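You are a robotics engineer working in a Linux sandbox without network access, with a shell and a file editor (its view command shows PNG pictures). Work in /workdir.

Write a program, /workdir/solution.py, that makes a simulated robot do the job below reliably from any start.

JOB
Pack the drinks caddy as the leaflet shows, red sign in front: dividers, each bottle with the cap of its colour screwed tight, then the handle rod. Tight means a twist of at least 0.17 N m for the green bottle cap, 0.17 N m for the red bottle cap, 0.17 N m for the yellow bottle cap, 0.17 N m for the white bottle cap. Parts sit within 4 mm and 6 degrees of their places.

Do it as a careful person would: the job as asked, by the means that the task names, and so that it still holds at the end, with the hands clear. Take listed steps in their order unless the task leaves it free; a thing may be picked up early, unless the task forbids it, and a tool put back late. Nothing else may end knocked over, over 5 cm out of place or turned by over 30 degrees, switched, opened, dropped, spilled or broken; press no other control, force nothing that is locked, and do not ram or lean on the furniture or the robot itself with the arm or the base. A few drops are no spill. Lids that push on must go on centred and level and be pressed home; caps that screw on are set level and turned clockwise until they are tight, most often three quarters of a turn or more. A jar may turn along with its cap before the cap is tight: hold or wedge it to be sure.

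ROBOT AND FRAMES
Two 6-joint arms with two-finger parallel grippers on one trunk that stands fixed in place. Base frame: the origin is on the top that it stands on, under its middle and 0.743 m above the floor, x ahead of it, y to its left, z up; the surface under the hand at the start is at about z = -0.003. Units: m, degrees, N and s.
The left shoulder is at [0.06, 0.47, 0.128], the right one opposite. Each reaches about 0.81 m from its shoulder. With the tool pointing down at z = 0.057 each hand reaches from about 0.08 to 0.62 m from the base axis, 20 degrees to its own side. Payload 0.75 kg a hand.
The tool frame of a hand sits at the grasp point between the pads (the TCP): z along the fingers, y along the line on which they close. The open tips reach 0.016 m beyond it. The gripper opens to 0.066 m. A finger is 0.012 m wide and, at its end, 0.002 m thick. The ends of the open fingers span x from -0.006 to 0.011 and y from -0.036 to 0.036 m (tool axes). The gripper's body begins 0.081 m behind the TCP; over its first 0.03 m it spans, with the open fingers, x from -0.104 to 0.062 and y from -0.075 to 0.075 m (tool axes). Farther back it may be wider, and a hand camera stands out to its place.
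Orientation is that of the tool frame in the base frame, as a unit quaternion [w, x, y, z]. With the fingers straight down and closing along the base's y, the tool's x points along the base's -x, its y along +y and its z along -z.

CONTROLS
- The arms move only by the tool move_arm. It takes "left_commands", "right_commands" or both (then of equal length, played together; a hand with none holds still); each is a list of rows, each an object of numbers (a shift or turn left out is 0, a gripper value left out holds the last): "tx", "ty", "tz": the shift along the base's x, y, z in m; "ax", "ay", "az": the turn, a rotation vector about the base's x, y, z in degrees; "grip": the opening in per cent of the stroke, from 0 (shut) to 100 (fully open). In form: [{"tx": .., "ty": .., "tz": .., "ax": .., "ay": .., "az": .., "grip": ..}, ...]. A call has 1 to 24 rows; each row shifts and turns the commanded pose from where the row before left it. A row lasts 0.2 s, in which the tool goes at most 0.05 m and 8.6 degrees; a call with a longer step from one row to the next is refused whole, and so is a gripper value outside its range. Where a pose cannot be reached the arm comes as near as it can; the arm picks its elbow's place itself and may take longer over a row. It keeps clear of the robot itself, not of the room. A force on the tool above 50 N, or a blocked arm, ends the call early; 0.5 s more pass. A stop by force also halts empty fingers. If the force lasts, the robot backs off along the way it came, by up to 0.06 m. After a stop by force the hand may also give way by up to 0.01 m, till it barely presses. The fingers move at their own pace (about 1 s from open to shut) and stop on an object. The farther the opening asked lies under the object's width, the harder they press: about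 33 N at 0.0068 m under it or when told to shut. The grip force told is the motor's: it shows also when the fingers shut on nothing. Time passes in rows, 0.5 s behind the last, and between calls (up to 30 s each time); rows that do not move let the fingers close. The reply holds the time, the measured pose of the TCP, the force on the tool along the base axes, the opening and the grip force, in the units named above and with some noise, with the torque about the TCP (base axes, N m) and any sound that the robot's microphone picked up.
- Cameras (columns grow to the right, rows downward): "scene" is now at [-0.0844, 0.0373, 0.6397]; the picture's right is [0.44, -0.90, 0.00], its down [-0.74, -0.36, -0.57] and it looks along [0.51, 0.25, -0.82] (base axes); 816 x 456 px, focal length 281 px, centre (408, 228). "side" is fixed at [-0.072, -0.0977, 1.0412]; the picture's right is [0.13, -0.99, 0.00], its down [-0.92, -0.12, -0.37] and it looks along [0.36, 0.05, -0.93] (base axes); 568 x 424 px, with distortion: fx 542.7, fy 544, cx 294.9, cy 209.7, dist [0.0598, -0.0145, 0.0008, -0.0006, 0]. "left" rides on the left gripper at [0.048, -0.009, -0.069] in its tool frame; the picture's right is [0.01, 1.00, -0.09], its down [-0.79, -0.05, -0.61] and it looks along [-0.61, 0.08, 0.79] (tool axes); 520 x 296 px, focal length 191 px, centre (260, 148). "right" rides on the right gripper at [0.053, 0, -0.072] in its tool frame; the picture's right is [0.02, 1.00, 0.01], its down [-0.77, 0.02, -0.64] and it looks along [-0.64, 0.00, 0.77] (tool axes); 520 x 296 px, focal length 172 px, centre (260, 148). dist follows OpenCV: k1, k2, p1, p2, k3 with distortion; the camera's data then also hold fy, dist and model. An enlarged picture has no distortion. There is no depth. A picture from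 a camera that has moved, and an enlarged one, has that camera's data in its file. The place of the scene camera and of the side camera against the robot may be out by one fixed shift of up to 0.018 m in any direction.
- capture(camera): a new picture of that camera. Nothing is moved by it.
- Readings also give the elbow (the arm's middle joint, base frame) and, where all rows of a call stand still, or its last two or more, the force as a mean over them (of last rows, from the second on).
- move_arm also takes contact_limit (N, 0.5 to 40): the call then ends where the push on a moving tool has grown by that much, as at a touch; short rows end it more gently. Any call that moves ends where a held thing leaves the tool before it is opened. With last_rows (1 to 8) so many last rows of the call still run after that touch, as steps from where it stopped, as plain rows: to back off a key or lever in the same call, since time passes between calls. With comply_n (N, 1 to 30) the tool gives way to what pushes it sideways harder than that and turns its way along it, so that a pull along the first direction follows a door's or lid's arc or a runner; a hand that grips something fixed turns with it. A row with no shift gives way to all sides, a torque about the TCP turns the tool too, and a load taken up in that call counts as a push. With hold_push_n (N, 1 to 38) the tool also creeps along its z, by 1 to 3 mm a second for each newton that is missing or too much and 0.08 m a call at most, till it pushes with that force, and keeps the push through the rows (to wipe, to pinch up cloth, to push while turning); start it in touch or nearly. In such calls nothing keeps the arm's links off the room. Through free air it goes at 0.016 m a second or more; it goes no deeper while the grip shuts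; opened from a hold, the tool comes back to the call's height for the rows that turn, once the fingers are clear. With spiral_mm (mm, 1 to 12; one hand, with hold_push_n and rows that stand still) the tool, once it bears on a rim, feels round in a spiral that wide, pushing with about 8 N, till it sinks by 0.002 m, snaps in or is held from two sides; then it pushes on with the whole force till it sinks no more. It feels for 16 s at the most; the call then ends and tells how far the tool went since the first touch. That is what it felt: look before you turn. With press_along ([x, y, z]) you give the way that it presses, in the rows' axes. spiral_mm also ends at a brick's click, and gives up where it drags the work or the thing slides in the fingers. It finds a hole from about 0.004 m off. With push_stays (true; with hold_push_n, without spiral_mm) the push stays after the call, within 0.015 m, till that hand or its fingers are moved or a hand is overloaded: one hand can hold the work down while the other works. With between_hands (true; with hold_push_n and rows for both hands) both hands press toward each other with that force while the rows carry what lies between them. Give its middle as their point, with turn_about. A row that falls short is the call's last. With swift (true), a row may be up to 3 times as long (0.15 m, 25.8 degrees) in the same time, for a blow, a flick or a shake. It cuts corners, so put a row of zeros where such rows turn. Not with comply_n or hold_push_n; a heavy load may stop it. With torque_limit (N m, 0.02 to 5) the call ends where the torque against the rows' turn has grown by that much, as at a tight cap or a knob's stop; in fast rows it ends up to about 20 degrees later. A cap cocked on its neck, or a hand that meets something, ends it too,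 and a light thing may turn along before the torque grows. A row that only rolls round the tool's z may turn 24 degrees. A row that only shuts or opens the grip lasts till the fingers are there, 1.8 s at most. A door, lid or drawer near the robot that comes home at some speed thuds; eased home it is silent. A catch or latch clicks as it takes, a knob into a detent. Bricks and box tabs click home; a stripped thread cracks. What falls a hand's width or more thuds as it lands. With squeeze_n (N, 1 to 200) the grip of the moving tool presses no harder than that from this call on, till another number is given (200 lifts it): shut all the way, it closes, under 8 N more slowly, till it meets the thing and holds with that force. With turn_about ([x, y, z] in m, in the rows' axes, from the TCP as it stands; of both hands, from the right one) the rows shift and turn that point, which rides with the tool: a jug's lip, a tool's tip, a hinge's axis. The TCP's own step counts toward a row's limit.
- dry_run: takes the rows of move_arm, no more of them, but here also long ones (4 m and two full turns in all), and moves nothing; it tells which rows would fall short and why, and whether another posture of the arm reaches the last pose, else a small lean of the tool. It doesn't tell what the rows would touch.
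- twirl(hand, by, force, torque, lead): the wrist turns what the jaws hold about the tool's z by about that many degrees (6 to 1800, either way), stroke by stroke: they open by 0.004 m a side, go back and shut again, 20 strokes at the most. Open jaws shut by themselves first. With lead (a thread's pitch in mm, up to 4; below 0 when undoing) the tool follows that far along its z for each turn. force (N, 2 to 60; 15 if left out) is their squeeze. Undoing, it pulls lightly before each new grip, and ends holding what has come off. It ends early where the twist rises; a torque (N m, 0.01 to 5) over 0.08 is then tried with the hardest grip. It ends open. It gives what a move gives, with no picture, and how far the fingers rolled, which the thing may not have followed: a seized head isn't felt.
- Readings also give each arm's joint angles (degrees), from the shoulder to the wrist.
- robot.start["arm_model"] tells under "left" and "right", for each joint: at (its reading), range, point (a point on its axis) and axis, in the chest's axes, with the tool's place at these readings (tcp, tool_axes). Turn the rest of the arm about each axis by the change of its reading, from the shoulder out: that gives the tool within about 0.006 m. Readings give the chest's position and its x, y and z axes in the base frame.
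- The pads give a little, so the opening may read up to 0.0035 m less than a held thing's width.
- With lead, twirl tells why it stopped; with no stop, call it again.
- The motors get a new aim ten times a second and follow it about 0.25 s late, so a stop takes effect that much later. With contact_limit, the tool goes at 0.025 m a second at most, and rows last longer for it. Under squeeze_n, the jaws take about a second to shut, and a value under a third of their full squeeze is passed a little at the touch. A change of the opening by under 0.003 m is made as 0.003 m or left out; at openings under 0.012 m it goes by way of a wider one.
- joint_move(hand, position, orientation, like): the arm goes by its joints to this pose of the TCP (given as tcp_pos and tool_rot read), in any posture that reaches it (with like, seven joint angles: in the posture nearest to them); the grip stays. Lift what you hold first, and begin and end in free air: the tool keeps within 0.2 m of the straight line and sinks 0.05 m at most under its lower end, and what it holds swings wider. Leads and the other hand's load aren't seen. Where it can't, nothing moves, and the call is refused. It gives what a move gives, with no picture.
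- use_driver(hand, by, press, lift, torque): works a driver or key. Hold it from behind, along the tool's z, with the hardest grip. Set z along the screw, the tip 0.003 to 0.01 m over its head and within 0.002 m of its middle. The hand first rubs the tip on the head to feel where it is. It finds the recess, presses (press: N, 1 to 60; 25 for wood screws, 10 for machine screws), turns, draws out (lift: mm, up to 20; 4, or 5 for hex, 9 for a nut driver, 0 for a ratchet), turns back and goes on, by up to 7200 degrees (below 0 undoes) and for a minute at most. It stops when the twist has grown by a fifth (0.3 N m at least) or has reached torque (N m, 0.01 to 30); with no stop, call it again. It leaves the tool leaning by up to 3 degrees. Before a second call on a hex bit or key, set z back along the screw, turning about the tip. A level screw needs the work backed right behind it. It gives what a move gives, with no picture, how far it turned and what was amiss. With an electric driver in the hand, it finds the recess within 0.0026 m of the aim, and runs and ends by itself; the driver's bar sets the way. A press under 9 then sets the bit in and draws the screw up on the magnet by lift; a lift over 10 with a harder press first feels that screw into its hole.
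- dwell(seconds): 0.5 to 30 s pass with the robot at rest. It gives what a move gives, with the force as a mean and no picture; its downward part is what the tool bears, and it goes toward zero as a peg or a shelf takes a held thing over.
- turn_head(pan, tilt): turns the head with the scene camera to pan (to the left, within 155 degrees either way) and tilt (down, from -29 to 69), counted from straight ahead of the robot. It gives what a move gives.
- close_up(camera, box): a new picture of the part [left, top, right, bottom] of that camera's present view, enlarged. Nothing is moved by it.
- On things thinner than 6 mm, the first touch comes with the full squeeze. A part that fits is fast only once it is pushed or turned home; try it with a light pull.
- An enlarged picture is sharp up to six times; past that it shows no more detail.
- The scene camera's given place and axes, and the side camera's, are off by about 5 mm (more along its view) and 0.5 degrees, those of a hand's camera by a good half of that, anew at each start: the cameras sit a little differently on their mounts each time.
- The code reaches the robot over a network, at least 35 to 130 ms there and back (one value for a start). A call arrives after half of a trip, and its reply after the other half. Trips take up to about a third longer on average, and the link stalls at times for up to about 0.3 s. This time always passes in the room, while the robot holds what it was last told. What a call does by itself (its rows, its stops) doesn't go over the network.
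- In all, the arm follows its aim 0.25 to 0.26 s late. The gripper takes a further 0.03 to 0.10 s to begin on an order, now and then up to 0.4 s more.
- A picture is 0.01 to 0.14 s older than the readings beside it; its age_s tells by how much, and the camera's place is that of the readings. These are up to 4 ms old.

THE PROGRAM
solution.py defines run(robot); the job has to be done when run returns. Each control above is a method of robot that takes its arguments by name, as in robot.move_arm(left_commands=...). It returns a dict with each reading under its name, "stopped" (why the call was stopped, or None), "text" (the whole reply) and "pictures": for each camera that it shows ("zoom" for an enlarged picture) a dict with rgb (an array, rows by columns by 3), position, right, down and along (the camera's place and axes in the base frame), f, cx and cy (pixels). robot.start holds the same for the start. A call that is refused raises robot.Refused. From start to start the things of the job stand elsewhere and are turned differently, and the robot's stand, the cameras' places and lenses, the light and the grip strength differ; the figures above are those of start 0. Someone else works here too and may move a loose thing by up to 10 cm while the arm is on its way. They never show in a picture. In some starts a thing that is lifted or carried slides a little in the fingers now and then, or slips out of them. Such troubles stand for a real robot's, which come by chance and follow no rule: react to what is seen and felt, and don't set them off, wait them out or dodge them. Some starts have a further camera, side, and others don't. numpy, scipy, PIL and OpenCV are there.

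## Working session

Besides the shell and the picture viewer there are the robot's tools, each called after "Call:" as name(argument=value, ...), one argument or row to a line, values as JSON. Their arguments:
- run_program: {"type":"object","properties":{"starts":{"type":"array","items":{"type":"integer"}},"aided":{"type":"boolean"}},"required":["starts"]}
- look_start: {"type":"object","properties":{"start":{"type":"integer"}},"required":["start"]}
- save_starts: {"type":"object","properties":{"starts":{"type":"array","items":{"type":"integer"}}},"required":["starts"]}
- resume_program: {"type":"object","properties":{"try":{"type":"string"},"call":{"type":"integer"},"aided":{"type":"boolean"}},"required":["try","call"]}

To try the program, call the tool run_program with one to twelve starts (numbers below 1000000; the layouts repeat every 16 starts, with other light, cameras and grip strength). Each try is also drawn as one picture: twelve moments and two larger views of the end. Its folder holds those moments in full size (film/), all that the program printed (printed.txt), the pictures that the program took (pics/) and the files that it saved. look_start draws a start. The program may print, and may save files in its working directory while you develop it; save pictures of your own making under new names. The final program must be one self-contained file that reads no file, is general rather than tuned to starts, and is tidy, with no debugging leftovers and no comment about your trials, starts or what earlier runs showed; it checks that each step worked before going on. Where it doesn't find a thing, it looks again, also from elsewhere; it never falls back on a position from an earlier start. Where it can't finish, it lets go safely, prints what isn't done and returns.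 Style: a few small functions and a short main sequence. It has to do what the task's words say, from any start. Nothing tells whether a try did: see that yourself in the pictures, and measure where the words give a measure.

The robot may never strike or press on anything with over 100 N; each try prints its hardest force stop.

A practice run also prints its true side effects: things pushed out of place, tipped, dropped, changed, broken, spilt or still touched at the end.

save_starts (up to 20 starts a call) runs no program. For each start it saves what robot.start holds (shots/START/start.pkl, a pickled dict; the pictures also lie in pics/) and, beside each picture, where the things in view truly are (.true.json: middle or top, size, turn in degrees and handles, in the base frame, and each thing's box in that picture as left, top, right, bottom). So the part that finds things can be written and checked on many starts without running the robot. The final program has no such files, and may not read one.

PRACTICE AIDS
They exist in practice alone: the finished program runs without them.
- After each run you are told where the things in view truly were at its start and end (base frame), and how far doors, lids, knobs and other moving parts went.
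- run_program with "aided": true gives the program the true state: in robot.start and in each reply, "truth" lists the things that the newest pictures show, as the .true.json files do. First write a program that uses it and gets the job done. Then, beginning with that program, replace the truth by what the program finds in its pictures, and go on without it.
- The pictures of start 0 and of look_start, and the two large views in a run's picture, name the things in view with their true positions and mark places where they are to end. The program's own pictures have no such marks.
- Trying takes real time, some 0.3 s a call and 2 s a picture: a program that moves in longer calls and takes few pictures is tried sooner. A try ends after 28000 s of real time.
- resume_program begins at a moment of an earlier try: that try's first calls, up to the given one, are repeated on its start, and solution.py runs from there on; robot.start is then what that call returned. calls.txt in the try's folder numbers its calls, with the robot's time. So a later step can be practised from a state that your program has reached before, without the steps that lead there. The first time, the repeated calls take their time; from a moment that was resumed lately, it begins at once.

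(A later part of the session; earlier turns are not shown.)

```bash
cd /workdir && cat src/c_vision.py src/d_arm.py
```

```text
# ---------------------------------------------------------------- fitting shapes to pictures

def camera_pose(picture):
    U, _, Vt = np.linalg.svd(np.c_[picture["right"], picture["down"], picture["along"]])
    return pose(picture["position"], U @ Vt)


class View(Placed):
    """A picture at the pose of its camera, and the hands that block its sight."""

    def __init__(self, picture, camera, hands=()):
        super().__init__(np.eye(4), camera)
        self.f, self.centre = picture["f"], np.array([picture["cx"], picture["cy"]]) - 0.5
        self.rgb = np.asarray(picture["rgb"], np.uint8)
        self.size = np.array(self.rgb.shape[1::-1])
        self.log = np.log(cv2.GaussianBlur(self.rgb.astype(np.float32), (0, 0), 0.7) + 25)
        self.hands, self.distances, self.maps, self.margin = hands, None, {}, 0.7

    def project(self, points):
        x = apply(inv(self.T), points)
        return self.centre + self.f * x[..., :2] / np.maximum(x[..., 2:], MM)

    def pixels(self, points, motions):
        """Columns and rows of the points after each of many motions (4 x 4)."""
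        x = np.float32((inv(self.T) @ motions)[:, :3]) @ np.float32(np.c_[points, np.ones(len(points))].T)
        return np.float32(self.f) * x[:, :2] / np.maximum(x[:, 2:], MM) + np.float32(self.centre)[:, None]

    def sample(self, maps, layers, points, motions):
        """For each motion, the mean over the points of what their layers of the maps hold."""
        u, v = np.int32(self.pixels(points, motions) + 0.5).swapaxes(0, 1)
        inside = (u >= 0) & (u < self.size[0]) & (v >= 0) & (v < self.size[1])
        return (maps[layers, v * inside, u * inside] * inside).sum(1) / max(len(points), 1)

    def contains(self, X):
        uv = self.project(X)
        return (apply(inv(self.T), X)[:, 2] > 0.02) & (uv > 3).all(1) & (uv < self.size - 4).all(1)

    def visible(self, X, bodies):
        """Indices of the points of the first body that are in the picture and not hidden."""
        eye, uv, index = self.T[:3, 3], self.project(X), np.flatnonzero(self.contains(X))
        for other in [*self.hands, *bodies]:
            box = self.project(other.bounds(5))
            if len(index) and (box.min(0) < uv[index].max(0)).all() and (box.max(0) > uv[index].min(0)).all():
                margin = -0.15 if other is bodies[0] else self.margin if other in bodies or self.rides(other.carrier) else 5
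                index = index[~other.shape.hides(other.local(eye), other.local(X[index]), margin)]
        return index

    def edges(self, body, others=()):
        """Indices of the body's edge samples that can be seen."""
        index = body.shape.outline(body.local(self.T[:3, 3]))
        return index[self.visible(body.world(body.shape.points[index]), list(dict.fromkeys([body, *others])))]

    def tints(self):
        """Log red/green and green/blue of each pixel, against the picture's grey."""
        return -np.diff(self.log - np.median(self.log[::4, ::4], axis=(0, 1)), axis=2)

    def tint(self, X, bodies):
        """The tint of the more colourful half of the points in sight."""
        u, v = np.int32(self.project(X[self.visible(X, bodies)]) + 0.5).T
        tints = self.tints()[v, u]
        strength = norm(tints, axis=1)
        return np.median(tints[strength >= np.median(strength)], axis=0) if len(u) else np.zeros(2)

    def trace(self, body, index):
        """Place, pixel, image direction and weight (by image length) of edge samples."""
        shape = body.shape
        X = body.world(shape.points[index])
        uv = self.project(X)
        way = (self.project(body.world(shape.points[index] + 0.01 * shape.tangents[index])) - uv) * 100
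        size = norm(way, axis=1) + 1e-9
        return X, uv, way / size[:, None], np.minimum(size * shape.lengths[index], 6) / 6

    def nearest_edges(self, uv, way, sigma):
        """The offset across each sample to the likeliest picture edge, and a weight from 0 to 1."""
        steps = span(int(2.5 * sigma + 3), 1)
        lines = uv[:, None] + steps[:, None] * (way[:, ::-1] * (-1, 1))[:, None]
        profile = np.mean([cv2.remap(self.log, (lines + a * way[:, None]).astype(np.float32), None,
                                     cv2.INTER_LINEAR, borderMode=cv2.BORDER_REPLICATE)
                           for a in (-1.5, 0, 1.5)], axis=0)
        slope = norm(profile[:, 2:] - profile[:, :-2], axis=2)
        a, b, c = slope[:, :-2], slope[:, 1:-1], slope[:, 2:]
        peak = (b > a) & (b >= c)
        offset = peak * (steps[2:-2] + 0.5 * (c - a) / np.maximum(2 * b - a - c, 1e-6))
        weight = peak * b ** 2 / (b ** 2 + 0.1 ** 2) * (0.5 + 0.5 * b / (slope.max(1, keepdims=True) + 1e-6))
        weight = weight * np.exp(-0.5 * (offset / sigma) ** 2)
        best = np.arange(len(uv)), weight.argmax(1)
        return offset[best], weight[best]

    def closeness(self, tolerance):
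        """For each of 8 edge directions, a map of how near such an edge is, less the local mean."""
        if self.distances is None:
            smooth = cv2.GaussianBlur(self.log, (0, 0), 0.8)
            gx, gy = (cv2.Sobel(smooth, cv2.CV_32F, *d) for d in ((1, 0), (0, 1)))
            strongest = (gx ** 2 + gy ** 2).argmax(2)[..., None]
            gx, gy = (np.take_along_axis(g, strongest, 2)[..., 0] for g in (gx, gy))
            edges = cv2.Canny(np.int16(gx * 500), np.int16(gy * 500), 45, 100, L2gradient=True) > 0
            angle = np.degrees(np.arctan2(gy, gx)) + 90
            self.distances = [cv2.distanceTransform(np.uint8(~edges | (abs(wrap(angle - 22.5 * k, 180)) > 20)),
                                                    cv2.DIST_L2, 3) for k in range(8)]
        if tolerance not in self.maps:
            maps = [np.exp(-0.5 * np.minimum(d / tolerance, 9) ** 2) for d in self.distances]
            self.maps[tolerance] = np.array([m - 0.7 * cv2.blur(m, (8 * tolerance + 1,) * 2) for m in maps])
        return self.maps[tolerance]


def fit(views, bodies, free, others=(), sigmas=(3, 2, 1.3, 1), scale_sd=0.0, moved=()):
    """Move the free things till the bodies' edges lie on those in the pictures.

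    free maps each thing to six standard deviations (mm, degrees) of its pose; moved tells by how many it has left that already.
    Returns the share of the visible edges that the pictures show, of each body with its riders and of "all".
    """
    things = list(free)
    sd = np.r_[np.ravel([free[t] for t in things]), scale_sd]
    moved = np.pad(moved, (0, len(sd) - len(moved)))
    for sigma in sigmas:
        seen = [(v, b, v.edges(b, [*bodies, *others])) for v in views for b in bodies]
        for _ in range(2):
            A, y, tally = np.eye(len(sd)), -moved, {b: np.zeros(2) for b in bodies}
            for view, body, index in (s for s in seen if len(s[2])):
                X, uv, way, length = view.trace(body, index)
                offset, weight = view.nearest_edges(uv, way, sigma)
                tally[body] += weight @ length, length.sum()
                across, T = way[:, ::-1] * (-1, 1), view.T
                g = np.c_[across * view.f, -((uv - view.centre) * across).sum(1)] @ T[:3, :3].T
                g /= ((X - T[:3, 3]) @ T[:3, 2])[:, None]
                J = np.zeros((len(X), len(sd)))
                J[:, -1] = (g * (X - body.T[:3, 3])).sum(1)
                for k, thing in enumerate(things):
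                    if body.rides(thing) != view.rides(thing):
                        F = thing.frame()
                        R = F[:3, :3] * (1 if body.rides(thing) else -1)
                        J[:, 6 * k:6 * k + 6] = np.c_[g @ R * MM, np.radians(np.cross(X - F[:3, 3], g)) @ R]
                J, weight = J * sd, weight * length / (2 * sigma ** 2)
                A, y = A + J.T @ (J * weight[:, None]), y + J.T @ (weight * offset)
            step = np.linalg.solve(A, y)
            moved += step
            for thing, change in zip(things, (sd * step)[:-1].reshape(-1, 1, 6)):
                thing.T = motions_of(thing, change)[0] @ thing.T
            for body in bodies:
                body.scale *= 1 + scale_sd * step[-1]
    sums = {key: sum(tally[b] for b in bodies if key == "all" or b.rides(key)) for key in [*bodies, "all"]}
    return {key: found / (total + 3) for key, (found, total) in sums.items()}


def resolve(views, body, others):
    """Of the poses in which a body looks much the same, take one that clearly has more edges seen and fewer missed."""
    def tally(T):
        body.T, found, total = T, 0, 1
        fit(views, [body], {body: [1, 1, 1, 0.1, 0.1, 5]}, others, (1.5,))
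        for view in views:
            _, uv, way, length = view.trace(body, view.edges(body, others))
            if len(uv):
                found, total = found + length @ view.nearest_edges(uv, way, 1)[1], total + length.sum()
        return found, total, body.T

    if body.aliases:
        start = body.T
        found, total, _ = tally(start)
        gains = [(min(f - found / total * t, f - found - 0.35 * (t - total)), T)
                 for f, t, T in (tally(start @ alias) for alias in body.aliases)]
        body.T = max([(1.2, start), *gains], key=lambda gain: gain[0])[1]


class Outline:
    """A sample of the edges that a view shows of some bodies, to try many small motions on."""

    def __init__(self, view, bodies, others=(), count=160):
        traces = [view.trace(b, view.edges(b, [*bodies, *others])) for b in bodies]
        X, _, way, length = (np.concatenate(column) for column in zip(*traces))
        direction = np.round(np.degrees(np.arctan2(way[:, 1], way[:, 0])) / 22.5).astype(int) % 8
        weight = length / np.sqrt(np.bincount(direction, length)[direction] + 3)
        pick = np.searchsorted(np.cumsum(weight), np.linspace(0.001, 0.999, count * (len(X) > 8)) * weight.sum())
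        self.view, self.points, self.direction = view, X[pick], direction[pick]

    def scores(self, motions, maps):
        return self.view.sample(maps, self.direction, self.points, motions)


def motions_of(thing, changes):
    """The motions (4 x 4) that shift a thing and turn it about its origin by rows of mm and degrees."""
    origin, axes = thing.frame()[:3, 3], thing.frame()[:3, :3]
    motions = np.tile(np.eye(4), (len(changes), 1, 1))
    motions[:, :3, :3] = Rotation.from_rotvec(changes[:, 3:] @ axes.T, degrees=True).as_matrix()
    motions[:, :3, 3] = origin - motions[:, :3, :3] @ origin + changes[:, :3] @ axes.T * MM
    return motions


def peaks(scores, places, apart, count):
    """Indices of the best scores whose places lie apart from each other."""
    scores, found = np.array(scores, float), []
    while len(found) < count and np.isfinite(scores).any():
        found.append(scores.argmax())
        scores[norm(places - places[found[-1]], axis=1) < apart] = -np.inf
    return found


def search(thing, sd, views, bodies, others=()):
    """Move one thing to where the pictures agree best, within a few standard deviations (mm, degrees). Returns how many."""
    outlines = [o for view in views for o in [Outline(view, bodies, others)] if o.points.size]
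    random, steps = np.random.default_rng(0), np.zeros((1, 6))

    def motions(steps):
        return inv(motions_of(thing, steps * sd)) if views[0].rides(thing) else motions_of(thing, steps * sd)

    spreads = [norm(o.view.pixels(o.points, motions(random.normal(size=(50, 6)))).std(0), axis=0).mean() for o in outlines]
    for width, count, keep in ((1.3, 5000, 8), (0.4, 500, 5), (0.15, 500, 1)) if outlines else ():
        steps = (steps[:, None] + width * random.normal(size=(count, 6))).reshape(-1, 6)
        scores = np.mean([o.scores(motions(steps), o.view.closeness(int(np.clip(spread * width ** 0.6 / 7, 2, 12))))
                          for o, spread in zip(outlines, spreads)], axis=0)
        places = np.hstack([o.view.pixels(o.points[::20], motions(steps)).reshape(len(steps), -1) for o in outlines])
        steps = steps[peaks(scores - 0.002 * (steps ** 2).sum(1), places, 0.8 * norm(spreads), keep)]
    thing.T = motions_of(thing, steps * sd)[0] @ thing.T
    return steps[0]


def match(thing, sd, views, bodies, others, widths=(0, 1, 1.7, 3)):
    """Fit one thing, searching ever more widely till the pictures show most of the bodies' edges. Returns that share.

    A fit counts less the farther it lies from the expected pose.
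    """
    start, frame, results = thing.T, thing.frame(), []
    for width in widths:
        thing.T = start
        moved = search(thing, width * np.array(sd), views, bodies, others) if width else ()
        share = fit(views, bodies, {thing: max(width, 1) * np.array(sd)}, others, moved=moved)["all"]
        change = inv(frame) @ thing.T @ inv(start) @ frame
        surprise = norm(np.r_[change[:3, 3] / MM, rotvec(change)] / np.maximum(sd, 0.1))
        results.append((share - min(0.002 * surprise ** 2, 0.1), share, thing.T))
        if results[-1][0] > 0.58:
            break
    _, share, thing.T = max(results, key=lambda result: result[0])
    return share


# ---------------------------------------------------------------- the robot

DOWN = np.diag([-1.0, 1.0, -1.0])
STILL = (0, 0, 0)
STROKE = 66.0
PINCH = np.array([3.5, 0, 9]) * MM
UPPER_ARM, FOREARM, HAND = 0.306, 0.3, 0.2
HAND_CORNERS = np.vstack([grid((-33, 24), (-75, 0, 75), (-81,)), (62, 0, -65), (-108, 0, -111)]) * MM
BASE_REACH = (0.1, 0.08, 0.03)


class Arm(Placed):
    """One arm. Its pose is the true one: the reading plus the error that the cameras last showed."""

    def __init__(self, rig, name):
        self.rig, self.name, self.side, self.carrier = rig, name, 1 if name == "left" else -1, None
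        self.shoulder = np.add(rig.state["arm_model"][name]["point"][1], rig.state["chest position"])
        self.error, self.seen, self.drag, self.failures = np.zeros((2, 3)), None, [1.5] * 3, []
        self.load, self.origin, self.bracing = None, None, False
        self.update()
        self.camera = Placed(inv(self.read) @ camera_pose(rig.state["pictures"][name]), self)

    def reading(self, name):
        return np.array(self.rig.state[f"{self.name}_{name}"])

    def update(self):
        position, quaternion, width = map(self.reading, ("tcp_pos", "tool_rot", "grip_width"))
        self.read = pose(position, Rotation.from_quat(np.roll(quaternion, -1)).as_matrix())
        self.seat, self.opening = nudged(self.read, *self.error), width / MM

    @Placed.T.setter
    def T(self, T):
        self.seat, self.error = T, np.array(gap(self.read, T))

    def hinge(self, rider):
        return self.T @ pose(PINCH)

    def hand(self):
        return Body(self.name, hand_shape(round(self.opening)), carrier=self)

    def wide_open(self):
        return self.opening > STROKE - 3

    def doubt(self):
        """Standard deviations of its pose (mm, degrees): they grow with the way since the last look."""
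        if self.seen is None:
            return np.array([8, 8, 8, 3, 3, 4.5])
        shift, turn = gap(self.seen, self.read)
        way = 20 * norm(shift) + 0.04 * norm(turn)
        return np.array([1, 1, 1, 0.33, 0.33, 0.33]) * (min(1 + way, 4) if way > 0.04 or not self.wide_open() else 0.1)

    def pivot(self):
        """The frame that is steered: at the tip of the load, or else the tool's."""
        return pose(apply(inv(self.T), self.load.world(self.load.shape.tip))) if self.load else np.eye(4)

    def expected(self, T):
        """The reading at a true pose. The present error counts less the farther off that is."""
        return nudged(T, *-self.error * max(0, 1 - norm(T[:3, 3] - self.T[:3, 3]) / 0.3))

    def joints(self, T):
        """Stretch (0 to 1), then forearm roll, wrist pitch and wrist roll in degrees, for a tool pose."""
        T = self.expected(T)
        wrist = T[:3, 3] - HAND * T[:3, 2] - self.shoulder
        reach = norm(wrist)
        across = unit([-wrist[1], wrist[0], 0])
        bend = np.arccos(np.clip((FOREARM ** 2 + reach ** 2 - UPPER_ARM ** 2) / (2 * FOREARM * reach), -1, 1))
        forearm, z = rot(np.degrees(bend) * across) @ unit(wrist), T[:3, 2]
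        bent = z * np.copysign(1, self.reading("joint angles")[5])
        x = np.cross(unit(np.cross(forearm, bent)), z)
        angles = (np.arctan2(bent @ across, bent @ np.cross(across, forearm)), np.arccos(forearm @ z),
                  np.arctan2(np.cross(x, T[:3, 0]) @ z, x @ T[:3, 0]))
        return reach / (UPPER_ARM + FOREARM), *np.degrees(angles)

    def slack(self, T):
        """How far a pose is inside the arm's range: below 0 out of reach, 1 or more at ease."""
        stretch, twist, pitch, roll = self.joints(T)
        T = self.expected(T)
        x, y, _ = along(T, -HAND)[:3, 3]
        from_base = (apply(T, HAND_CORNERS) - self.shoulder) * (1, -self.side, 1) - BASE_REACH
        return min((0.985 - stretch) / 0.06, (stretch - 0.25) / 0.1, (100 - abs(twist)) / 40,
                   (120 - pitch) / 10, (pitch - 15) / 20, (168 - abs(roll)) / 20,
                   (np.hypot(x, max(y * self.side, 0)) - 0.065) / 0.025, from_base.max(1).min() / 0.025)

    def line(self, start, goal, step):
        """Poses along a straight line. They turn about the vertical, the way round that the wrist allows."""
        roll = self.joints(goal)[3] - self.joints(start)[3] if norm(gap(start, goal)[1]) > 20 else 0
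        start, goal = start @ self.pivot(), goal @ self.pivot()
        *_, z, w = Rotation.from_matrix((goal @ inv(start))[:3, :3]).as_quat()
        yaw = wrap(2 * np.degrees(np.arctan2(z, w)) + roll) - roll
        shift, tilt = gap(start, nudged(goal, turn=(0, 0, -yaw)))
        n = int(max(norm(shift) / step, (norm(tilt) + abs(yaw)) / 8)) + 1
        return [nudged(nudged(start, t * shift, t * tilt), turn=(0, 0, t * yaw)) @ inv(self.pivot())
                for t in np.arange(n + 1) / n]

    def send(self, rows):
        """Play rows of (shift, turn) or (shift, turn, opening in mm)."""
        rows = [dict(zip(("tx", "ty", "tz", "ax", "ay", "az", "grip"),
                         map(float, [*row[0], *row[1], *(min(100, 100 * g / STROKE) for g in row[2:])])))
                for row in rows]
        for k in range(0, len(rows), 24):
            self.rig.call("move_arm", **{f"{self.name}_commands": rows[k:k + 24]})

    def move(self, goal, step=0.03):
        poses = [nudged(T, *-self.error) for T in self.line(self.T, goal, step)]
        self.send([gap(a, b) for a, b in zip(poses, poses[1:])])

    def reach(self, goal, step=0.03):
        """Move, and make up for it if the soft joints fall well short."""
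        self.move(goal, step)
        if norm(self.miss(goal)[0]) > 8:
            self.move(goal, 0.01)

    def swing(self, goal, pitch):
        """Go by the joints, to the posture whose wrist is bent by about that much."""
        T = nudged(goal, *-self.error)
        self.rig.call("joint_move", hand=self.name, position=T[:3, 3].tolist(),
                      orientation=np.roll(Rotation.from_matrix(T[:3, :3]).as_quat(), 1).tolist(),
                      like=[*self.reading("joint angles")[:4].tolist(), 0, pitch, 0])
        self.seen = None

    def miss(self, goal):
        """The shift in mm and the turn that the pivot still has to make to a goal."""
        shift, turn = gap(self.T @ self.pivot(), goal @ self.pivot())
        return shift / MM, turn

    def shift(self, shift, turn):
        """Shift the pivot by so many mm, and turn the tool about it."""
        self.move(nudged(self.T @ self.pivot(), shift * MM, capped(turn, 12)) @ inv(self.pivot()), 0.005)

    def settle(self, goal):
        """Creep onto a pose close by. The joints stick and slip, so what counts as there widens with each step."""
        for n in range(16):
            shift, turn = self.miss(goal)
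            if max(norm(shift * (1, 1, 0.6)), norm(turn)) < 0.6 + 0.08 * n:
                break
            self.shift(capped(0.6 * shift, 3), 0.6 * turn)

    def feed(self, goal, way=(0, 0, -1), step=4.0, limit=4.0):
        """Go to a goal along a way in short steps that mend the sideways error. False if something blocks it."""
        way, aheads = np.array(way), []
        while len(aheads) < 7 or aheads[-7] - aheads[-1] > 1.5:
            shift, turn = self.miss(goal)
            ahead = shift @ way
            aheads.append(ahead)
            if ahead < 1 and norm(turn) < 3:
                break
            self.shift(capped(0.8 * (shift - ahead * way), 6) + min(step, ahead + 1.5) * (ahead >= 1) * way, 0.8 * turn)
            push = -self.reading("ft_force") @ way
            if push > max(np.median(self.drag[-15:]), 1) + limit:
                return False
            if way[2] < -0.5 and ahead - self.miss(goal)[0] @ way > step / 2:
                self.drag.append(push)
        return aheads[-1] < 1

    def roll(self, angle):
        """Turn the wrist clockwise. Returns the twist against that, in N m."""
        rows, z = int(abs(angle) / 21) + 1, self.read[:3, 2]
        self.send([(STILL, angle / rows * z)] * rows)
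        return -z @ self.reading("moment")

    def grip(self, opening):
        self.send([(STILL, STILL, opening)])


class Rig:
    """The robot: its last readings, its two arms and its cameras."""

    def __init__(self, robot):
        self.robot, self.state = robot, dict(robot.start)
        self.left, self.right = self.arms = [Arm(self, name) for name in ("left", "right")]
        self.head = Placed(camera_pose(self.state["pictures"]["scene"]))
        self.parts = {name: Body(name, shape) for kind, shape in KINDS.items() for name in TINTS if name.endswith(kind)}
        self.caddy, self.rod, self.clarity, self.table = self.parts["caddy"], self.parts["rod"], 0.62, 0.0
        self.behind = False

    def known(self):
        return [part for part in self.parts.values() if part.known]

    def packed(self):
        return [part for part in self.known() if part.rides(self.caddy)]

    def call(self, control, **arguments):
        reply = getattr(self.robot, control)(**arguments)
        self.state.update({key: value for key, value in reply.items() if key != "pictures"})
        for arm in self.arms:
            arm.update()
        if reply["stopped"]:
            raise Trouble(reply["stopped"])
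        return reply

    def aim_head(self, pan, tilt):
        self.call("turn_head", pan=pan, tilt=tilt)
        self.head.T = camera_pose(self.call("capture", camera="scene")["pictures"]["scene"])

    def view(self, points, arm=None):
        """A picture from an arm's camera or from the head, enlarged to the given points."""
        name, camera = (arm.name, arm.camera) if arm else ("scene", self.head)
        whole = View(self.state["pictures"][name], camera)
        uv = np.clip(whole.project(points), 0, whole.size)
        half = np.clip(max(np.ptp(uv, axis=0) / whole.size) / 2, 1 / 12, 1 / 2) * whole.size
        middle = np.clip((uv.min(0) + uv.max(0)) / 2, half, whole.size - half)
        box = [int(v) for v in (*(middle - half), *(middle + half))]
        picture = self.call("close_up", camera=name, box=box)["pictures"]["zoom"]
        return View(picture, camera, [a.hand() for a in self.arms])

    def calibrate(self, arm):
        """Find where the hand camera truly sits, from the open fingertips in its picture."""
        tips = Body("fingertips", fingertip_shape(arm.opening), carrier=arm)
        view = self.view(tips.bounds(8), arm)
        view.hands, sd = [], [4, 4, 4, 0.05, 0.05, 0.05]
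        search(arm.camera, sd, [view], [tips])
        return fit([view], [tips], {arm.camera: sd})[tips]
```

```bash
cd /workdir && cat src/e_finding.py src/f_planning.py
```

```text
# ---------------------------------------------------------------- finding the parts

ZONE = ((0.04, 0.6), (-0.27, 0.45))
IN_SIGHT = np.array([(0.1, -0.2, 0), (0.1, 0.42, 0), (0.56, -0.22, 0.15), (0.52, 0.42, 0.05)])
TINTS = {"caddy": (0.14, 0.23), "long divider": (0.13, 0.21), "short divider": (0.24, 0.27), "rod": (0.11, 0.27),
         "green cap": (-0.48, 0.43), "red cap": (0.83, 0), "yellow cap": (0.13, 0.88), "white cap": (0, -0.04),
         "green bottle": (-0.06, 0.52), "red bottle": (0.9, -0.27), "yellow bottle": (0.25, 0.9),
         "white bottle": (0.01, -0.02)}
KINDS = {"caddy": CADDY, "bottle": BOTTLE, "cap": CAP, "long divider": LONG, "short divider": SHORT, "rod": ROD}
YAW_STEP = {BOTTLE: 15, CAP: 180}
REST_HEIGHT = {CADDY: 0, BOTTLE: 5 * MM, ROD: 25 * MM}


def freedom(body, slide, sink, turn):
    """Standard deviations of the pose of a body at rest: all stand upright but the rod."""
    tilt = min(turn, 3) if body.shape is ROD else 0.1
    return [slide, slide, sink, tilt, tilt, turn * (body.shape is not CAP)]


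def tint_error(tints, name):
    """How far tints are from a part's own, which may look paler or deeper."""
    own = np.array(TINTS[name])
    return norm(tints - np.clip(tints @ own / (own @ own), 0.7, 1.6)[..., None] * own, axis=-1)


def coloured_points(shape):
    """Where a shape shows its colour: a bottle does on its shoulder."""
    return shape.skin[abs(shape.skin[:, 2] - 94) < 8] if shape is BOTTLE else shape.skin


def colour_error(view, body, others, name):
    return tint_error(view.tint(body.world(coloured_points(body.shape)), [body, *others]), name)


def wrong_colour(rig, view, part):
    """Whether another part of the same shape is seen in its place."""
    errors = {other: colour_error(view, part, rig.known(), other.name) for other in rig.parts.values() if other.shape is part.shape}
    return errors[part] > min(errors.values()) + 0.15


def proposals(view, part, height, others, count):
    """Upright bodies, anywhere in the zone, where the picture has the part's edges and colour."""
    shape, scale, tile, rows = part.shape, part.scale, 0.14, []
    colour = np.exp(-0.5 * (tint_error(view.tints(), part.name) / (0.06 + 0.08 * norm(TINTS[part.name]))) ** 2)
    skin = np.random.default_rng(0).choice(coloured_points(shape), 40)
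    offsets = grid(*[np.arange(-tile / 2, tile / 2, 5 * MM)] * 2, (0, ))
    motions = motions_of(Placed(np.eye(4)), np.c_[offsets / MM, 0 * offsets])
    for middle in grid(*(np.arange(low + tile / 2, high + tile / 3, tile) for low, high in ZONE), (height,)):
        for yaw in range(0, 180, YAW_STEP.get(shape, 5)):
            trial = Body("", shape, pose(middle, rot(0, 0, yaw)), scale)
            coloured = view.sample(colour[None], 0, trial.world(skin), motions)
            near = np.flatnonzero(coloured > 0.15)
            if len(near):
                scores = Outline(view, [trial], count=100).scores(motions[near], view.closeness(3))
                scores = scores * view.contains(trial.bounds()).mean() + 0.3 * np.minimum(coloured[near], 0.6)
                rows += [(scores[k], *(middle + offsets[near[k]]), yaw) for k in peaks(scores, offsets[near], 0.025, 5)]
    rows, found = np.reshape(rows, (-1, 5)), []
    for place in rows[peaks(rows[:, 0], rows[:, 1:4], 0.02, 8 * count), 1:4]:
        here = rows[norm(rows[:, 1:4] - place, axis=1) < 0.012]
        turns = np.c_[np.cos(np.radians(2 * here[:, 4])), np.sin(np.radians(2 * here[:, 4]))]
        found.append([Body("", shape, pose(row[1:4], rot(0, 0, row[4])), scale)
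                      for row in here[peaks(here[:, 0], turns, 0.9, 4 if shape is BOTTLE else 1)]])
    found = [bodies for bodies in found if in_sight(view, bodies[0], others) > 0.5 and not overlaps(bodies[0], others, 6)]
    return sum(found[:count], [])


def overlaps(body, others, depth=2.3):
    """Whether it lies within another body. Thin parts stand well apart."""
    points = body.world(np.vstack([body.shape.skin, body.shape.corners.mean(0)]))
    return any(other.shape.distance(other.local(points)) < (3 if {body.shape, other.shape} == {LONG, SHORT} else -depth)
               for other in others)


def in_sight(view, body, others):
    return len(view.edges(body, others)) / max(len(view.edges(body)), 1)


def merit(view, body, others):
    """How much a body at its pose looks like the part that it is named for."""
    share = fit([view], [body], {body: freedom(body, 2, 1, 2)}, others, (1.5, 1))[body]
    return share * min(1, 0.5 + in_sight(view, body, others)) - colour_error(view, body, others, body.name)


def locate(rig, view, wanted, least):
    """Search a picture for parts of one shape, and tell them by colour. The first one found gives the scale."""
    shape, first = wanted[0].shape, not rig.known()
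    others = [other for other in rig.known() if not any(other.rides(part) for part in wanted)]
    height = rig.table + REST_HEIGHT.get(shape, 8 * MM)
    trials = [Body(part.name, shape, body.T, part.scale * size) for part in wanted
              for body in proposals(view, part, height, others, 4 - first) for size in ((0.94, 1, 1.06) if first else (1,))]
    for body in trials * (2 if shape is CADDY else 1):
        search(body, freedom(body, 3, 2, 5), [view], [body], others)
        fit([view], [body], {body: freedom(body, 3, 2, 4)}, others, scale_sd=0.03 * first)
    for _ in wanted:
        merits = {body: merit(view, body, others) for body in trials if not overlaps(body, others)}
        best = max(merits, key=merits.get, default=None)
        if not best or merits[best] < least:
            return False
        part = rig.parts[best.name]
        part.carrier, part.T, part.scale, part.known = None, best.T, best.scale, True
        others, trials = [*others, part], [body for body in trials if body.name != best.name]
    return True


def face_sign(view, caddy):
    """Turn the caddy's frame so that its -y wall is the one with the red sign."""
    if caddy.local(view.T[:3, 3])[1] > 0:
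        caddy.T = nudged(caddy.T, turn=(0, 0, 180))
    red_green, green_blue = view.tint(caddy.world(grid(span(36, 6), (-57.3,), range(15, 42, 4))), [caddy])
    if red_green - green_blue < 0.08:
        caddy.T = nudged(caddy.T, turn=(0, 0, 180))


def find_missing(rig, view, least):
    for shape in KINDS.values():
        missing = [part for part in rig.parts.values() if part.shape is shape and not part.known]
        if missing and (shape is CADDY or rig.caddy.known):
            for part in missing:
                part.scale = rig.caddy.scale
            locate(rig, view, missing, least)
            if shape is CADDY and rig.caddy.known:
                face_sign(view, rig.caddy)


def find_caddy(rig):
    """Find the caddy and what it holds, also if it was moved: by the head camera, or by a hand's that has stood still."""
    def sighting(arm, margin, widths):
        caddy.T = start
        view = rig.view(caddy.bounds(margin), arm)
        return match(caddy, freedom(caddy, 5, 0.2, 2.5), [view], rig.packed(), rig.known(), widths) - 0.08 * bool(arm), caddy.T

    caddy, start, still = rig.caddy, rig.caddy.T, [arm for arm in rig.arms if arm.doubt()[0] < 1]
    for arm in rig.arms:
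        arm.seen = np.eye(4)
    for margin, widths in ((30, (1, 2)), (130, (4, 8, 10))):
        _, caddy.T = max([(0.45, start), *(sighting(arm, margin, widths) for arm in (None, *still))], key=lambda s: s[0])
        if caddy.T is not start:
            return
    view = rig.view(IN_SIGHT)
    if not locate(rig, view, [caddy], 0.33):
        raise Trouble("the caddy cannot be found")
    face_sign(view, caddy)


def recheck(rig, shape):
    """See by the head camera whether any loose part of a shape has been moved."""
    loose = [part for part in rig.known() if part.shape is shape and not part.carrier]
    view = loose and rig.view(IN_SIGHT)
    for part in loose:
        twin, others = Body(part.name, shape, part.T, part.scale), [other for other in rig.known() if other is not part]
        search(twin, freedom(twin, 3, 2, 5), [view], [twin], others)
        if in_sight(view, twin, others) > 0.3 and merit(view, twin, others) < 0.3:
            locate(rig, view, [part], 0.5)


# ---------------------------------------------------------------- planning

CRASH = 1000


def clearances(rig, T, opening, load=None, ignore=None):
    """The room in mm between each part and a hand at T with its load."""
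    tool = Placed(T)
    moving = [Body("", hand_shape(round(opening)), carrier=tool)]
    moving += [Body("", load.shape, load.seat, load.scale, tool)] if load else []
    return np.array([min(body.distance(part) for body in moving) for part in rig.known()
                     if not part.rides(ignore) and not part.rides(load)] + [ROOMY])


def leg_cost(rig, arm, start, goal, bound=CRASH):
    """The length of a straight move, plus penalties for passing near things or the ends of the arm's range."""
    cost, widest = norm(gap(start, goal)[0]), -np.inf
    for T in arm.line(start, goal, 0.01):
        room = clearances(rig, T, arm.opening, arm.load)
        low = (apply(T, arm.pivot()[:3, 3])[2] - rig.table) / MM - 5
        cost += 0.75 * (np.maximum(1 - np.r_[room, low] / ROOMY, 0) ** 3).sum() + CRASH * (room < np.minimum(widest - 4, 3)).any()
        cost += 10 * max(0.2 - arm.slack(T), 0) + 1.5 * max(T[0, 3] - 0.45, 0)
        widest = np.maximum(widest, room)
        if cost > bound:
            break
    return cost


def detours(rig, arm, T):
    """Ways (cost, poses) from a pose into the open: up or aside, and from there on toward the arm's own side."""
    sides = ((0, 0), (-0.06, 0), (0.06, 0), (-0.11, 0), (0.11, 0), (0, 0.1 * arm.side))
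    ends = [nudged(T, (*side, up)) for up in (0, 0.04, 0.09, 0.14) for side in sides]
    ways = sorted(((leg_cost(rig, arm, T, end), [end]) for end in ends), key=lambda way: way[0])
    return ways + [(cost + leg_cost(rig, arm, end, far), [end, far]) for cost, (end,) in ways[:8]
                   for far in [nudged(end, (0, 0.18 * arm.side, 0))]]


def travel(rig, arm, goal):
    """Go to a pose by the cheapest way: straight, or by a detour at either end."""
    best, stops = leg_cost(rig, arm, arm.T, goal), []
    if best > norm(gap(arm.T, goal)[0]) + 0.1:
        ways = [(a + b + norm(gap(A[-1], B[-1])[0]), a + b, A, B)
                for (a, A), (b, B) in product(detours(rig, arm, arm.T), detours(rig, arm, goal))]
        for least, ends, A, B in sorted(ways, key=lambda way: way[0]):
            cost = ends + leg_cost(rig, arm, A[-1], B[-1], min(best, CRASH) - ends) if least < 0.9 * best else best
            if cost < best:
                best, stops = cost, A + B[::-1]
    if best > CRASH:
        raise Trouble(f"there is no free way for the {arm.name} hand")
    for T in (*stops, goal):
        if norm(np.r_[arm.miss(T)]) > 12 or T is goal:
            arm.reach(T, 0.02 if arm.load else 0.03)


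def grasp(part, point, azimuth, tilt):
    """The pose of the tool, in the part's frame, that pinches one of its points."""
    return part.at(point, rot(0, 0, azimuth) @ rot(0, tilt, 0) @ DOWN) @ pose(-PINCH)


def ease(rig, arm, T, opening, part):
    """How comfortable a hand pose is: below 0 it is out of reach or collides, 1 is all that can be asked.

    Each grip that has failed there halves it.
    """
    slack = min(arm.slack(T), arm.slack(raised(T, 0.08)) + 0.1, arm.slack(along(T, -0.06)) + 0.1, 1)
    failures = sum(norm(shift) < 0.01 and norm(turn) < 35 for shift, turn in (gap(F, T) for F in arm.failures))
    return slack if slack < 0 else min(2 * slack, 1, clearances(rig, T, opening, ignore=part).min() / 15) / 2 ** failures


def choose(rig, arms, part, grasps, goals, opening):
    """The best (merit, arm, grasp, goal) to take a part from where it is to one of the goals.

    The first arm is taken if it does well enough.
    """
    options = []
    for arm in arms:
        if any(option[0] > 0.3 for option in options):
            break
        rated = {}
        for hold, bonus in grasps:
            T = part.T @ hold
            here = ease(rig, arm, T, opening, part) + 0.2
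            bonus -= 0.0005 * norm(gap(arm.T, T)[1]) + 0.1 * norm(gap(arm.T, T)[0])
            for goal in goals if here > 0 else ():
                key = tuple((goal.T @ hold).round(3).flat)
                there = rated[key] = rated.get(key) or ease(rig, arm, goal.T @ hold, opening - 6, part)
                options.append((min(here, there) + 0.1 * (here + there) + bonus, arm, hold, goal))
    return max(options, key=lambda option: option[0], default=(-1, None, None, None))
```

```bash
cd /workdir && cat src/g_handling.py
```

```text
# ---------------------------------------------------------------- handling

CADDY_SPOT = pose((0.185, -0.04, 0), rot(0, 0, -90))
SEATED = [2, 2, 1.2, 0.3, 0.3, 3]
SLIDING, ROCKING = [2, 2, 0, 0, 0, 1.2], [2, 2, 0.7, 0.6, 0.6, 1.2]


def play(load):
    """Standard deviations of a load's pose in the fingers. A divider lies flat on the pads."""
    if load.shape not in (LONG, SHORT):
        return [1.5, 0.5, 1.5, 1.5, 3, 1]
    turn = np.degrees(np.cross(load.seat[:3, 1], (0, np.sign(load.seat[1, 1]), 0)))
    load.seat = pose(PINCH, rot(turn)) @ pose(-PINCH) @ load.seat
    return [1.5, 0.3, 1.5, 0.3, 3, 0.3]


def look(rig, arm, target, margin=25, witness=False):
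    """Correct the poses of an arm, its load and a target by its camera, and by the other arm's as a witness.

    A witness that has stood still also tells how the caddy has moved. Returns the share of each part's edges seen.
    """
    arms = [other for other in rig.arms if witness and other is not arm and other.wide_open()] + [arm]
    points = np.vstack([part.bounds(margin) for part in rig.known() if target.rides(part) or part is arm.load])
    views, known = [rig.view(points, a) for a in arms], rig.known()
    scene, held = ([part for part in known if part.rides(arm) == flag] for flag in (False, True))
    if target.rides(rig.caddy) and target in scene and margin < 50:
        scene = [part for part in scene if part.rides(rig.caddy)]
    free = {a: a.doubt() for a in arms}
    for a, view in zip(arms, views):
        if free[a][0] < 1 and witness and rig.caddy in scene:
            free[rig.caddy] = ROCKING if rig.rod.carrier else SLIDING
            match(rig.caddy, free[rig.caddy], [view], scene, known, (0, 2, 5, 12))
        else:
            free[a] = np.maximum(free[a], 0.35)
            match(a, free[a], [view], scene, known, (0, 2, 4) if free[a][0] < 2 else (1, 1.5, 2.2))
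        a.seen = a.read
    if held:
        free[arm.load] = play(arm.load)
        match(arm.load, free[arm.load], views, held, known, (0, 1, 2, 4))
        resolve(views, arm.load, known)
    if target in scene and target is not rig.caddy:
        free[target] = freedom(target, 3, 2, 20 if target.shape is BOTTLE else 3)
        if target.carrier and target.height:
            free[target] = SEATED
            target.stand(target.height)
        match(target, free[target], views, [part for part in scene if part.rides(target)], known, (1, 2))
        resolve(views, target, known)
    shares = fit(views, scene + held, free, known, (2, 1.3, 1))
    return {**shares, target: 0} if not target.carrier and wrong_colour(rig, views[-1], target) else shares


def behold(rig, arm, part, margin, witness=False):
    """Look at a part. If the pictures do not show what is expected, nothing is learnt from them."""
    before = {thing: thing.T for thing in [*rig.arms, *rig.known()]}
    shares = look(rig, arm, part, margin, witness)
    if min(shares["all"] / 0.85, shares[part] / 0.65, shares[arm.load or part] / 0.5) < rig.clarity:
        for thing, T in before.items():
            thing.T = T
        part.known = bool(arm.load) or any(other.carrier for other in rig.known() if other.rides(part))
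        raise Trouble(f"the {part.name} is not as expected")


def lookout(rig, arm):
    """A pose at the side from which an arm's camera watches the caddy. The posts hide its back row from the front."""
    at = np.array([0.32 if rig.behind else 0.05, 0.285 * arm.side, 0.23])
    x, y, _ = (rig.caddy.T if rig.caddy.known else CADDY_SPOT)[:3, 3] - at
    return pose(at, rot(0, 0, np.degrees(np.arctan2(y, x))) @ rot(0, -15, 0) @ DOWN)


def park(rig, arm):
    """Take an arm to its lookout, and open its fingers wide if they are empty."""
    if arm.bracing:
        return
    if norm(gap(arm.T, lookout(rig, arm))[0]) > 0.04:
        travel(rig, arm, lookout(rig, arm))
    if not arm.wide_open() and not arm.load:
        arm.grip(STROKE)


def gauge(rig):
    """The head cannot tell size from distance: scale the parts about it till the fingertips look their true size.

    Then shift it and them to where the arms' readings put them.
    """
    eye, ratios = rig.head.T[:3, 3], []
    for arm in rig.arms:
        rig.clarity = min(rig.clarity, look(rig, arm, rig.caddy, 120)[rig.caddy] + 0.02)
        tips = Body("fingertips", fingertip_shape(STROKE), arm.T)
        view = rig.view(tips.bounds(15))
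        view.hands = []
        share = match(tips, [4, 4, 4, 0.2, 0.2, 0.2], [view], [tips], (), (1, 2))
        if share > 0.35:
            ratios.append(norm(tips.T[:3, 3] - eye) / norm(arm.T[:3, 3] - eye))
    ratio = np.clip(np.mean(ratios or 1), 0.96, 1.04)
    for thing in [*rig.arms, *rig.known()]:
        thing.T = nudged(thing.T, (ratio - 1) * (thing.T[:3, 3] - eye))
    for part in rig.known():
        part.scale *= ratio
    drift = np.mean([arm.error[0] for arm in rig.arms], axis=0)
    for thing in [rig.head, *rig.arms, *rig.known()]:
        thing.T = nudged(thing.T, -drift)
    rig.table = rig.caddy.T[2, 3]


def survey(rig, needed):
    """Find the parts whose places are not known: by the head camera, and then by each hand's from above."""
    for least in (0.5, 0.38):
        if len(rig.known()) < len(rig.parts):
            for arm in rig.arms:
                park(rig, arm)
            find_missing(rig, rig.view(IN_SIGHT), least)
        for arm, x, y, yaw in ((rig.right, 0.36, -0.19, 55), (rig.left, 0.28, 0.3, -85)):
            if not all(part.known for part in needed) and rig.caddy.known and not arm.load:
                travel(rig, arm, pose((x, y, 0.26), rot(0, 0, yaw) @ DOWN))
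                look(rig, arm, rig.caddy, 400)
                view = rig.view(grid((0.12, 0.55), (y + 0.05, y - 0.25 * arm.side), (0, 0.12)), arm)
                find_missing(rig, view, least - 0.05)
                park(rig, arm)
        if all(part.known for part in needed):
            return
    raise Trouble("cannot find: " + ", ".join(part.name for part in needed if not part.known))


def reach_round(rig, arms, part, grasps, goals, opening):
    """Bring open fingers round a part, so that it can go to one of the goals. Returns arm, grasp and goal."""
    for back, margin in ((0.07, 80), (0.03, 35)):
        merit, arm, hold, goal = choose(rig, arms, part, grasps, goals, opening - 4)
        if merit < 0:
            raise Trouble(f"there is no way to take the {part.name}")
        arms = [arm]
        park(rig, rig.left if arm is rig.right else rig.right)
        if abs(arm.opening - opening) > 3:
            arm.grip(opening)
        travel(rig, arm, along(part.T @ hold, -back))
        behold(rig, arm, part, margin, witness=bool(part.carrier))
    arm.feed(part.T @ hold, (part.T @ hold)[:3, 2], 6, 11)
    if norm(arm.miss(part.T @ hold)[0]) > 6:
        arm.failures.append(part.T @ hold)
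        raise Trouble(f"the fingers do not get round the {part.name}")
    return arm, hold, goal


def clasp(arm, part, width):
    arm.grip(0)
    if not max(width * part.scale - 4, 1) < arm.opening < width * part.scale + 2.5:
        arm.failures.append(arm.T)
        raise Trouble(f"the fingers missed the {part.name}")


def pick(rig, arms, part, grasps, goals, width, spare=18):
    """Take hold of a part, unless it is held. Returns the arm and the goal that suits its grasp."""
    if part.carrier in rig.arms:
        arm = part.carrier
        return arm, max(goals, key=lambda goal: min(ease(rig, arm, holding(arm, goal), width, part), 0.3)
                        - 0.001 * norm(gap(part.T, goal.T)[1]))
    arm, hold, goal = reach_round(rig, arms, part, grasps, goals, width * part.scale + spare)
    clasp(arm, part, width)
    arm.load, arm.origin = part, Placed(part.seat, part.carrier)
    part.ride(arm)
    part.seat[1, 3] -= apply(part.seat @ hold, PINCH)[1]
    return arm, goal


def lift(rig, arm):
    """Raise the load clear of what it stood on or in."""
    inside = arm.load.distance(rig.caddy) < 10
    height = rig.table + (0.11 if inside else 0.05) - arm.load.bounds()[:, 2].min()
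    if height > 0:
        arm.reach(raised(arm.T, height), 0.012)


def release(arm, carrier=None, wider=10):
    """Let go of the load and draw the fingers back."""
    if arm.load:
        arm.load.ride(carrier)
    arm.load = None
    arm.grip(arm.opening + wider)
    arm.reach(along(arm.T, -0.045), 0.012)


def holding(arm, place, short=0):
    """The tool pose that holds the load at a place, or so many mm short of it."""
    return place.T @ pose(-short * MM * arm.load.shape.way) @ inv(arm.load.seat)


def set_down(rig, arm, place):
    travel(rig, arm, raised(holding(arm, place), 0.025))
    arm.feed(raised(holding(arm, place), -0.02))
    release(arm, place.carrier)


def bring(rig, arm, place, short):
    """Carry the load to so many mm short of a place. Where that is narrow, it goes in by eye from the roomiest side."""
    def room(aside):
        T = nudged(holding(arm, place, short), aside)
        return min(*clearances(rig, T, arm.opening, arm.load), 26, 100 * arm.slack(T))

    distances = np.arange(10) * 0.01
    way = min(prism(circle(1, 16), 2, 0, 0.6), key=lambda way: sum(1 / max(room(d * way), 0.5) for d in distances))
    far = max(distances, key=lambda d: room(d * way) - 40 * d)
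    travel(rig, arm, nudged(holding(arm, place, short), far * way))
    for distance in np.linspace(far, 0, int(np.ceil(far / 0.035)) + 1)[1:]:
        behold(rig, arm, rig.caddy, 10, witness=True)
        arm.feed(nudged(holding(arm, place, short), distance * way), -unit(way), 8, 15)


def shortfall(arm, place):
    """How far the load still has to go along its way to a place (mm), and that way."""
    way = place.T[:3, :3] @ arm.load.shape.way
    return arm.miss(holding(arm, place))[0] @ way, way


def advance(rig, arm, place, *stages):
    """Feed the load by eye to each of some distances short of a place (mm). False if something blocks it."""
    target = next((part for part in reversed(rig.known()) if place.rides(part)), rig.caddy)
    for short in stages:
        distance, way = shortfall(arm, place)
        if distance > short + 2 or short == stages[-1]:
            behold(rig, arm, target, 10, witness=True)
            if arm.opening < 1:
                raise Trouble(f"the {arm.load.name} has slipped out")
            if not arm.feed(holding(arm, place, short), way, limit=4 if way[2] < -0.5 else 14):
                return False
    return True


def goes_in(rig, arm, place, *stages):
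    """Advance, and see whether the load has got there or has pushed the caddy along."""
    free = advance(rig, arm, place, *stages)
    behold(rig, arm, rig.caddy, 10, witness=True)
    return free and shortfall(arm, place)[0] < stages[-1] + 4


def withdraw(arm, place, short):
    arm.feed(holding(arm, place, short), -shortfall(arm, place)[1], 8, 20)


def enter(rig, arm, mouth, asides=(0, 0, 0, 0)):
    """Feed the load through a mouth. Where it meets the rim, draw it back and try again a little aside (mm)."""
    for aside in asides:
        if goes_in(rig, arm, Placed(pose((0, aside * MM, 0)), mouth), 15, 5, -9):
            return
        withdraw(arm, mouth, 20)
    raise Trouble(f"the {arm.load.name} does not go in")


def seat(rig, arm, place, wider, leeways=(5, 5, 8)):
    """Feed the load the rest of the way to its place, and let go. Where it binds, draw it back a little and try again."""
    part = arm.load
    for leeway in leeways:
        arm.feed(holding(arm, place, 0.5), step=6, limit=6)
        behold(rig, arm, place.carrier, 10, witness=True)
        distance, _ = shortfall(arm, place)
        if distance < leeway:
            release(arm, place.carrier, wider)
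            part.aliases = ()
            part.stand(place.seat[2, 3])
            return
        withdraw(arm, place, distance + 4)
    raise Trouble(f"the {part.name} is stuck")


def align(rig, arm, place):
    """Hold the load at a place, as exactly as the cameras can tell."""
    for _ in range(4):
        arm.settle(holding(arm, place))
        behold(rig, arm, rig.caddy, 10, witness=True)
        if norm(arm.miss(holding(arm, place))[0][:2]) < 1.4:
            break


def offset(rig, arm, part, place):
    """How far a part is seen to be from a place: sideways and upward in mm, and turned in degrees."""
    behold(rig, arm, part, 30, witness=True)
    shift = gap(place.T, part.T)[0] / MM
    return np.array([norm(shift[:2]), shift[2], abs(wrap(heading(part.T) - heading(place.T), 180))])
```

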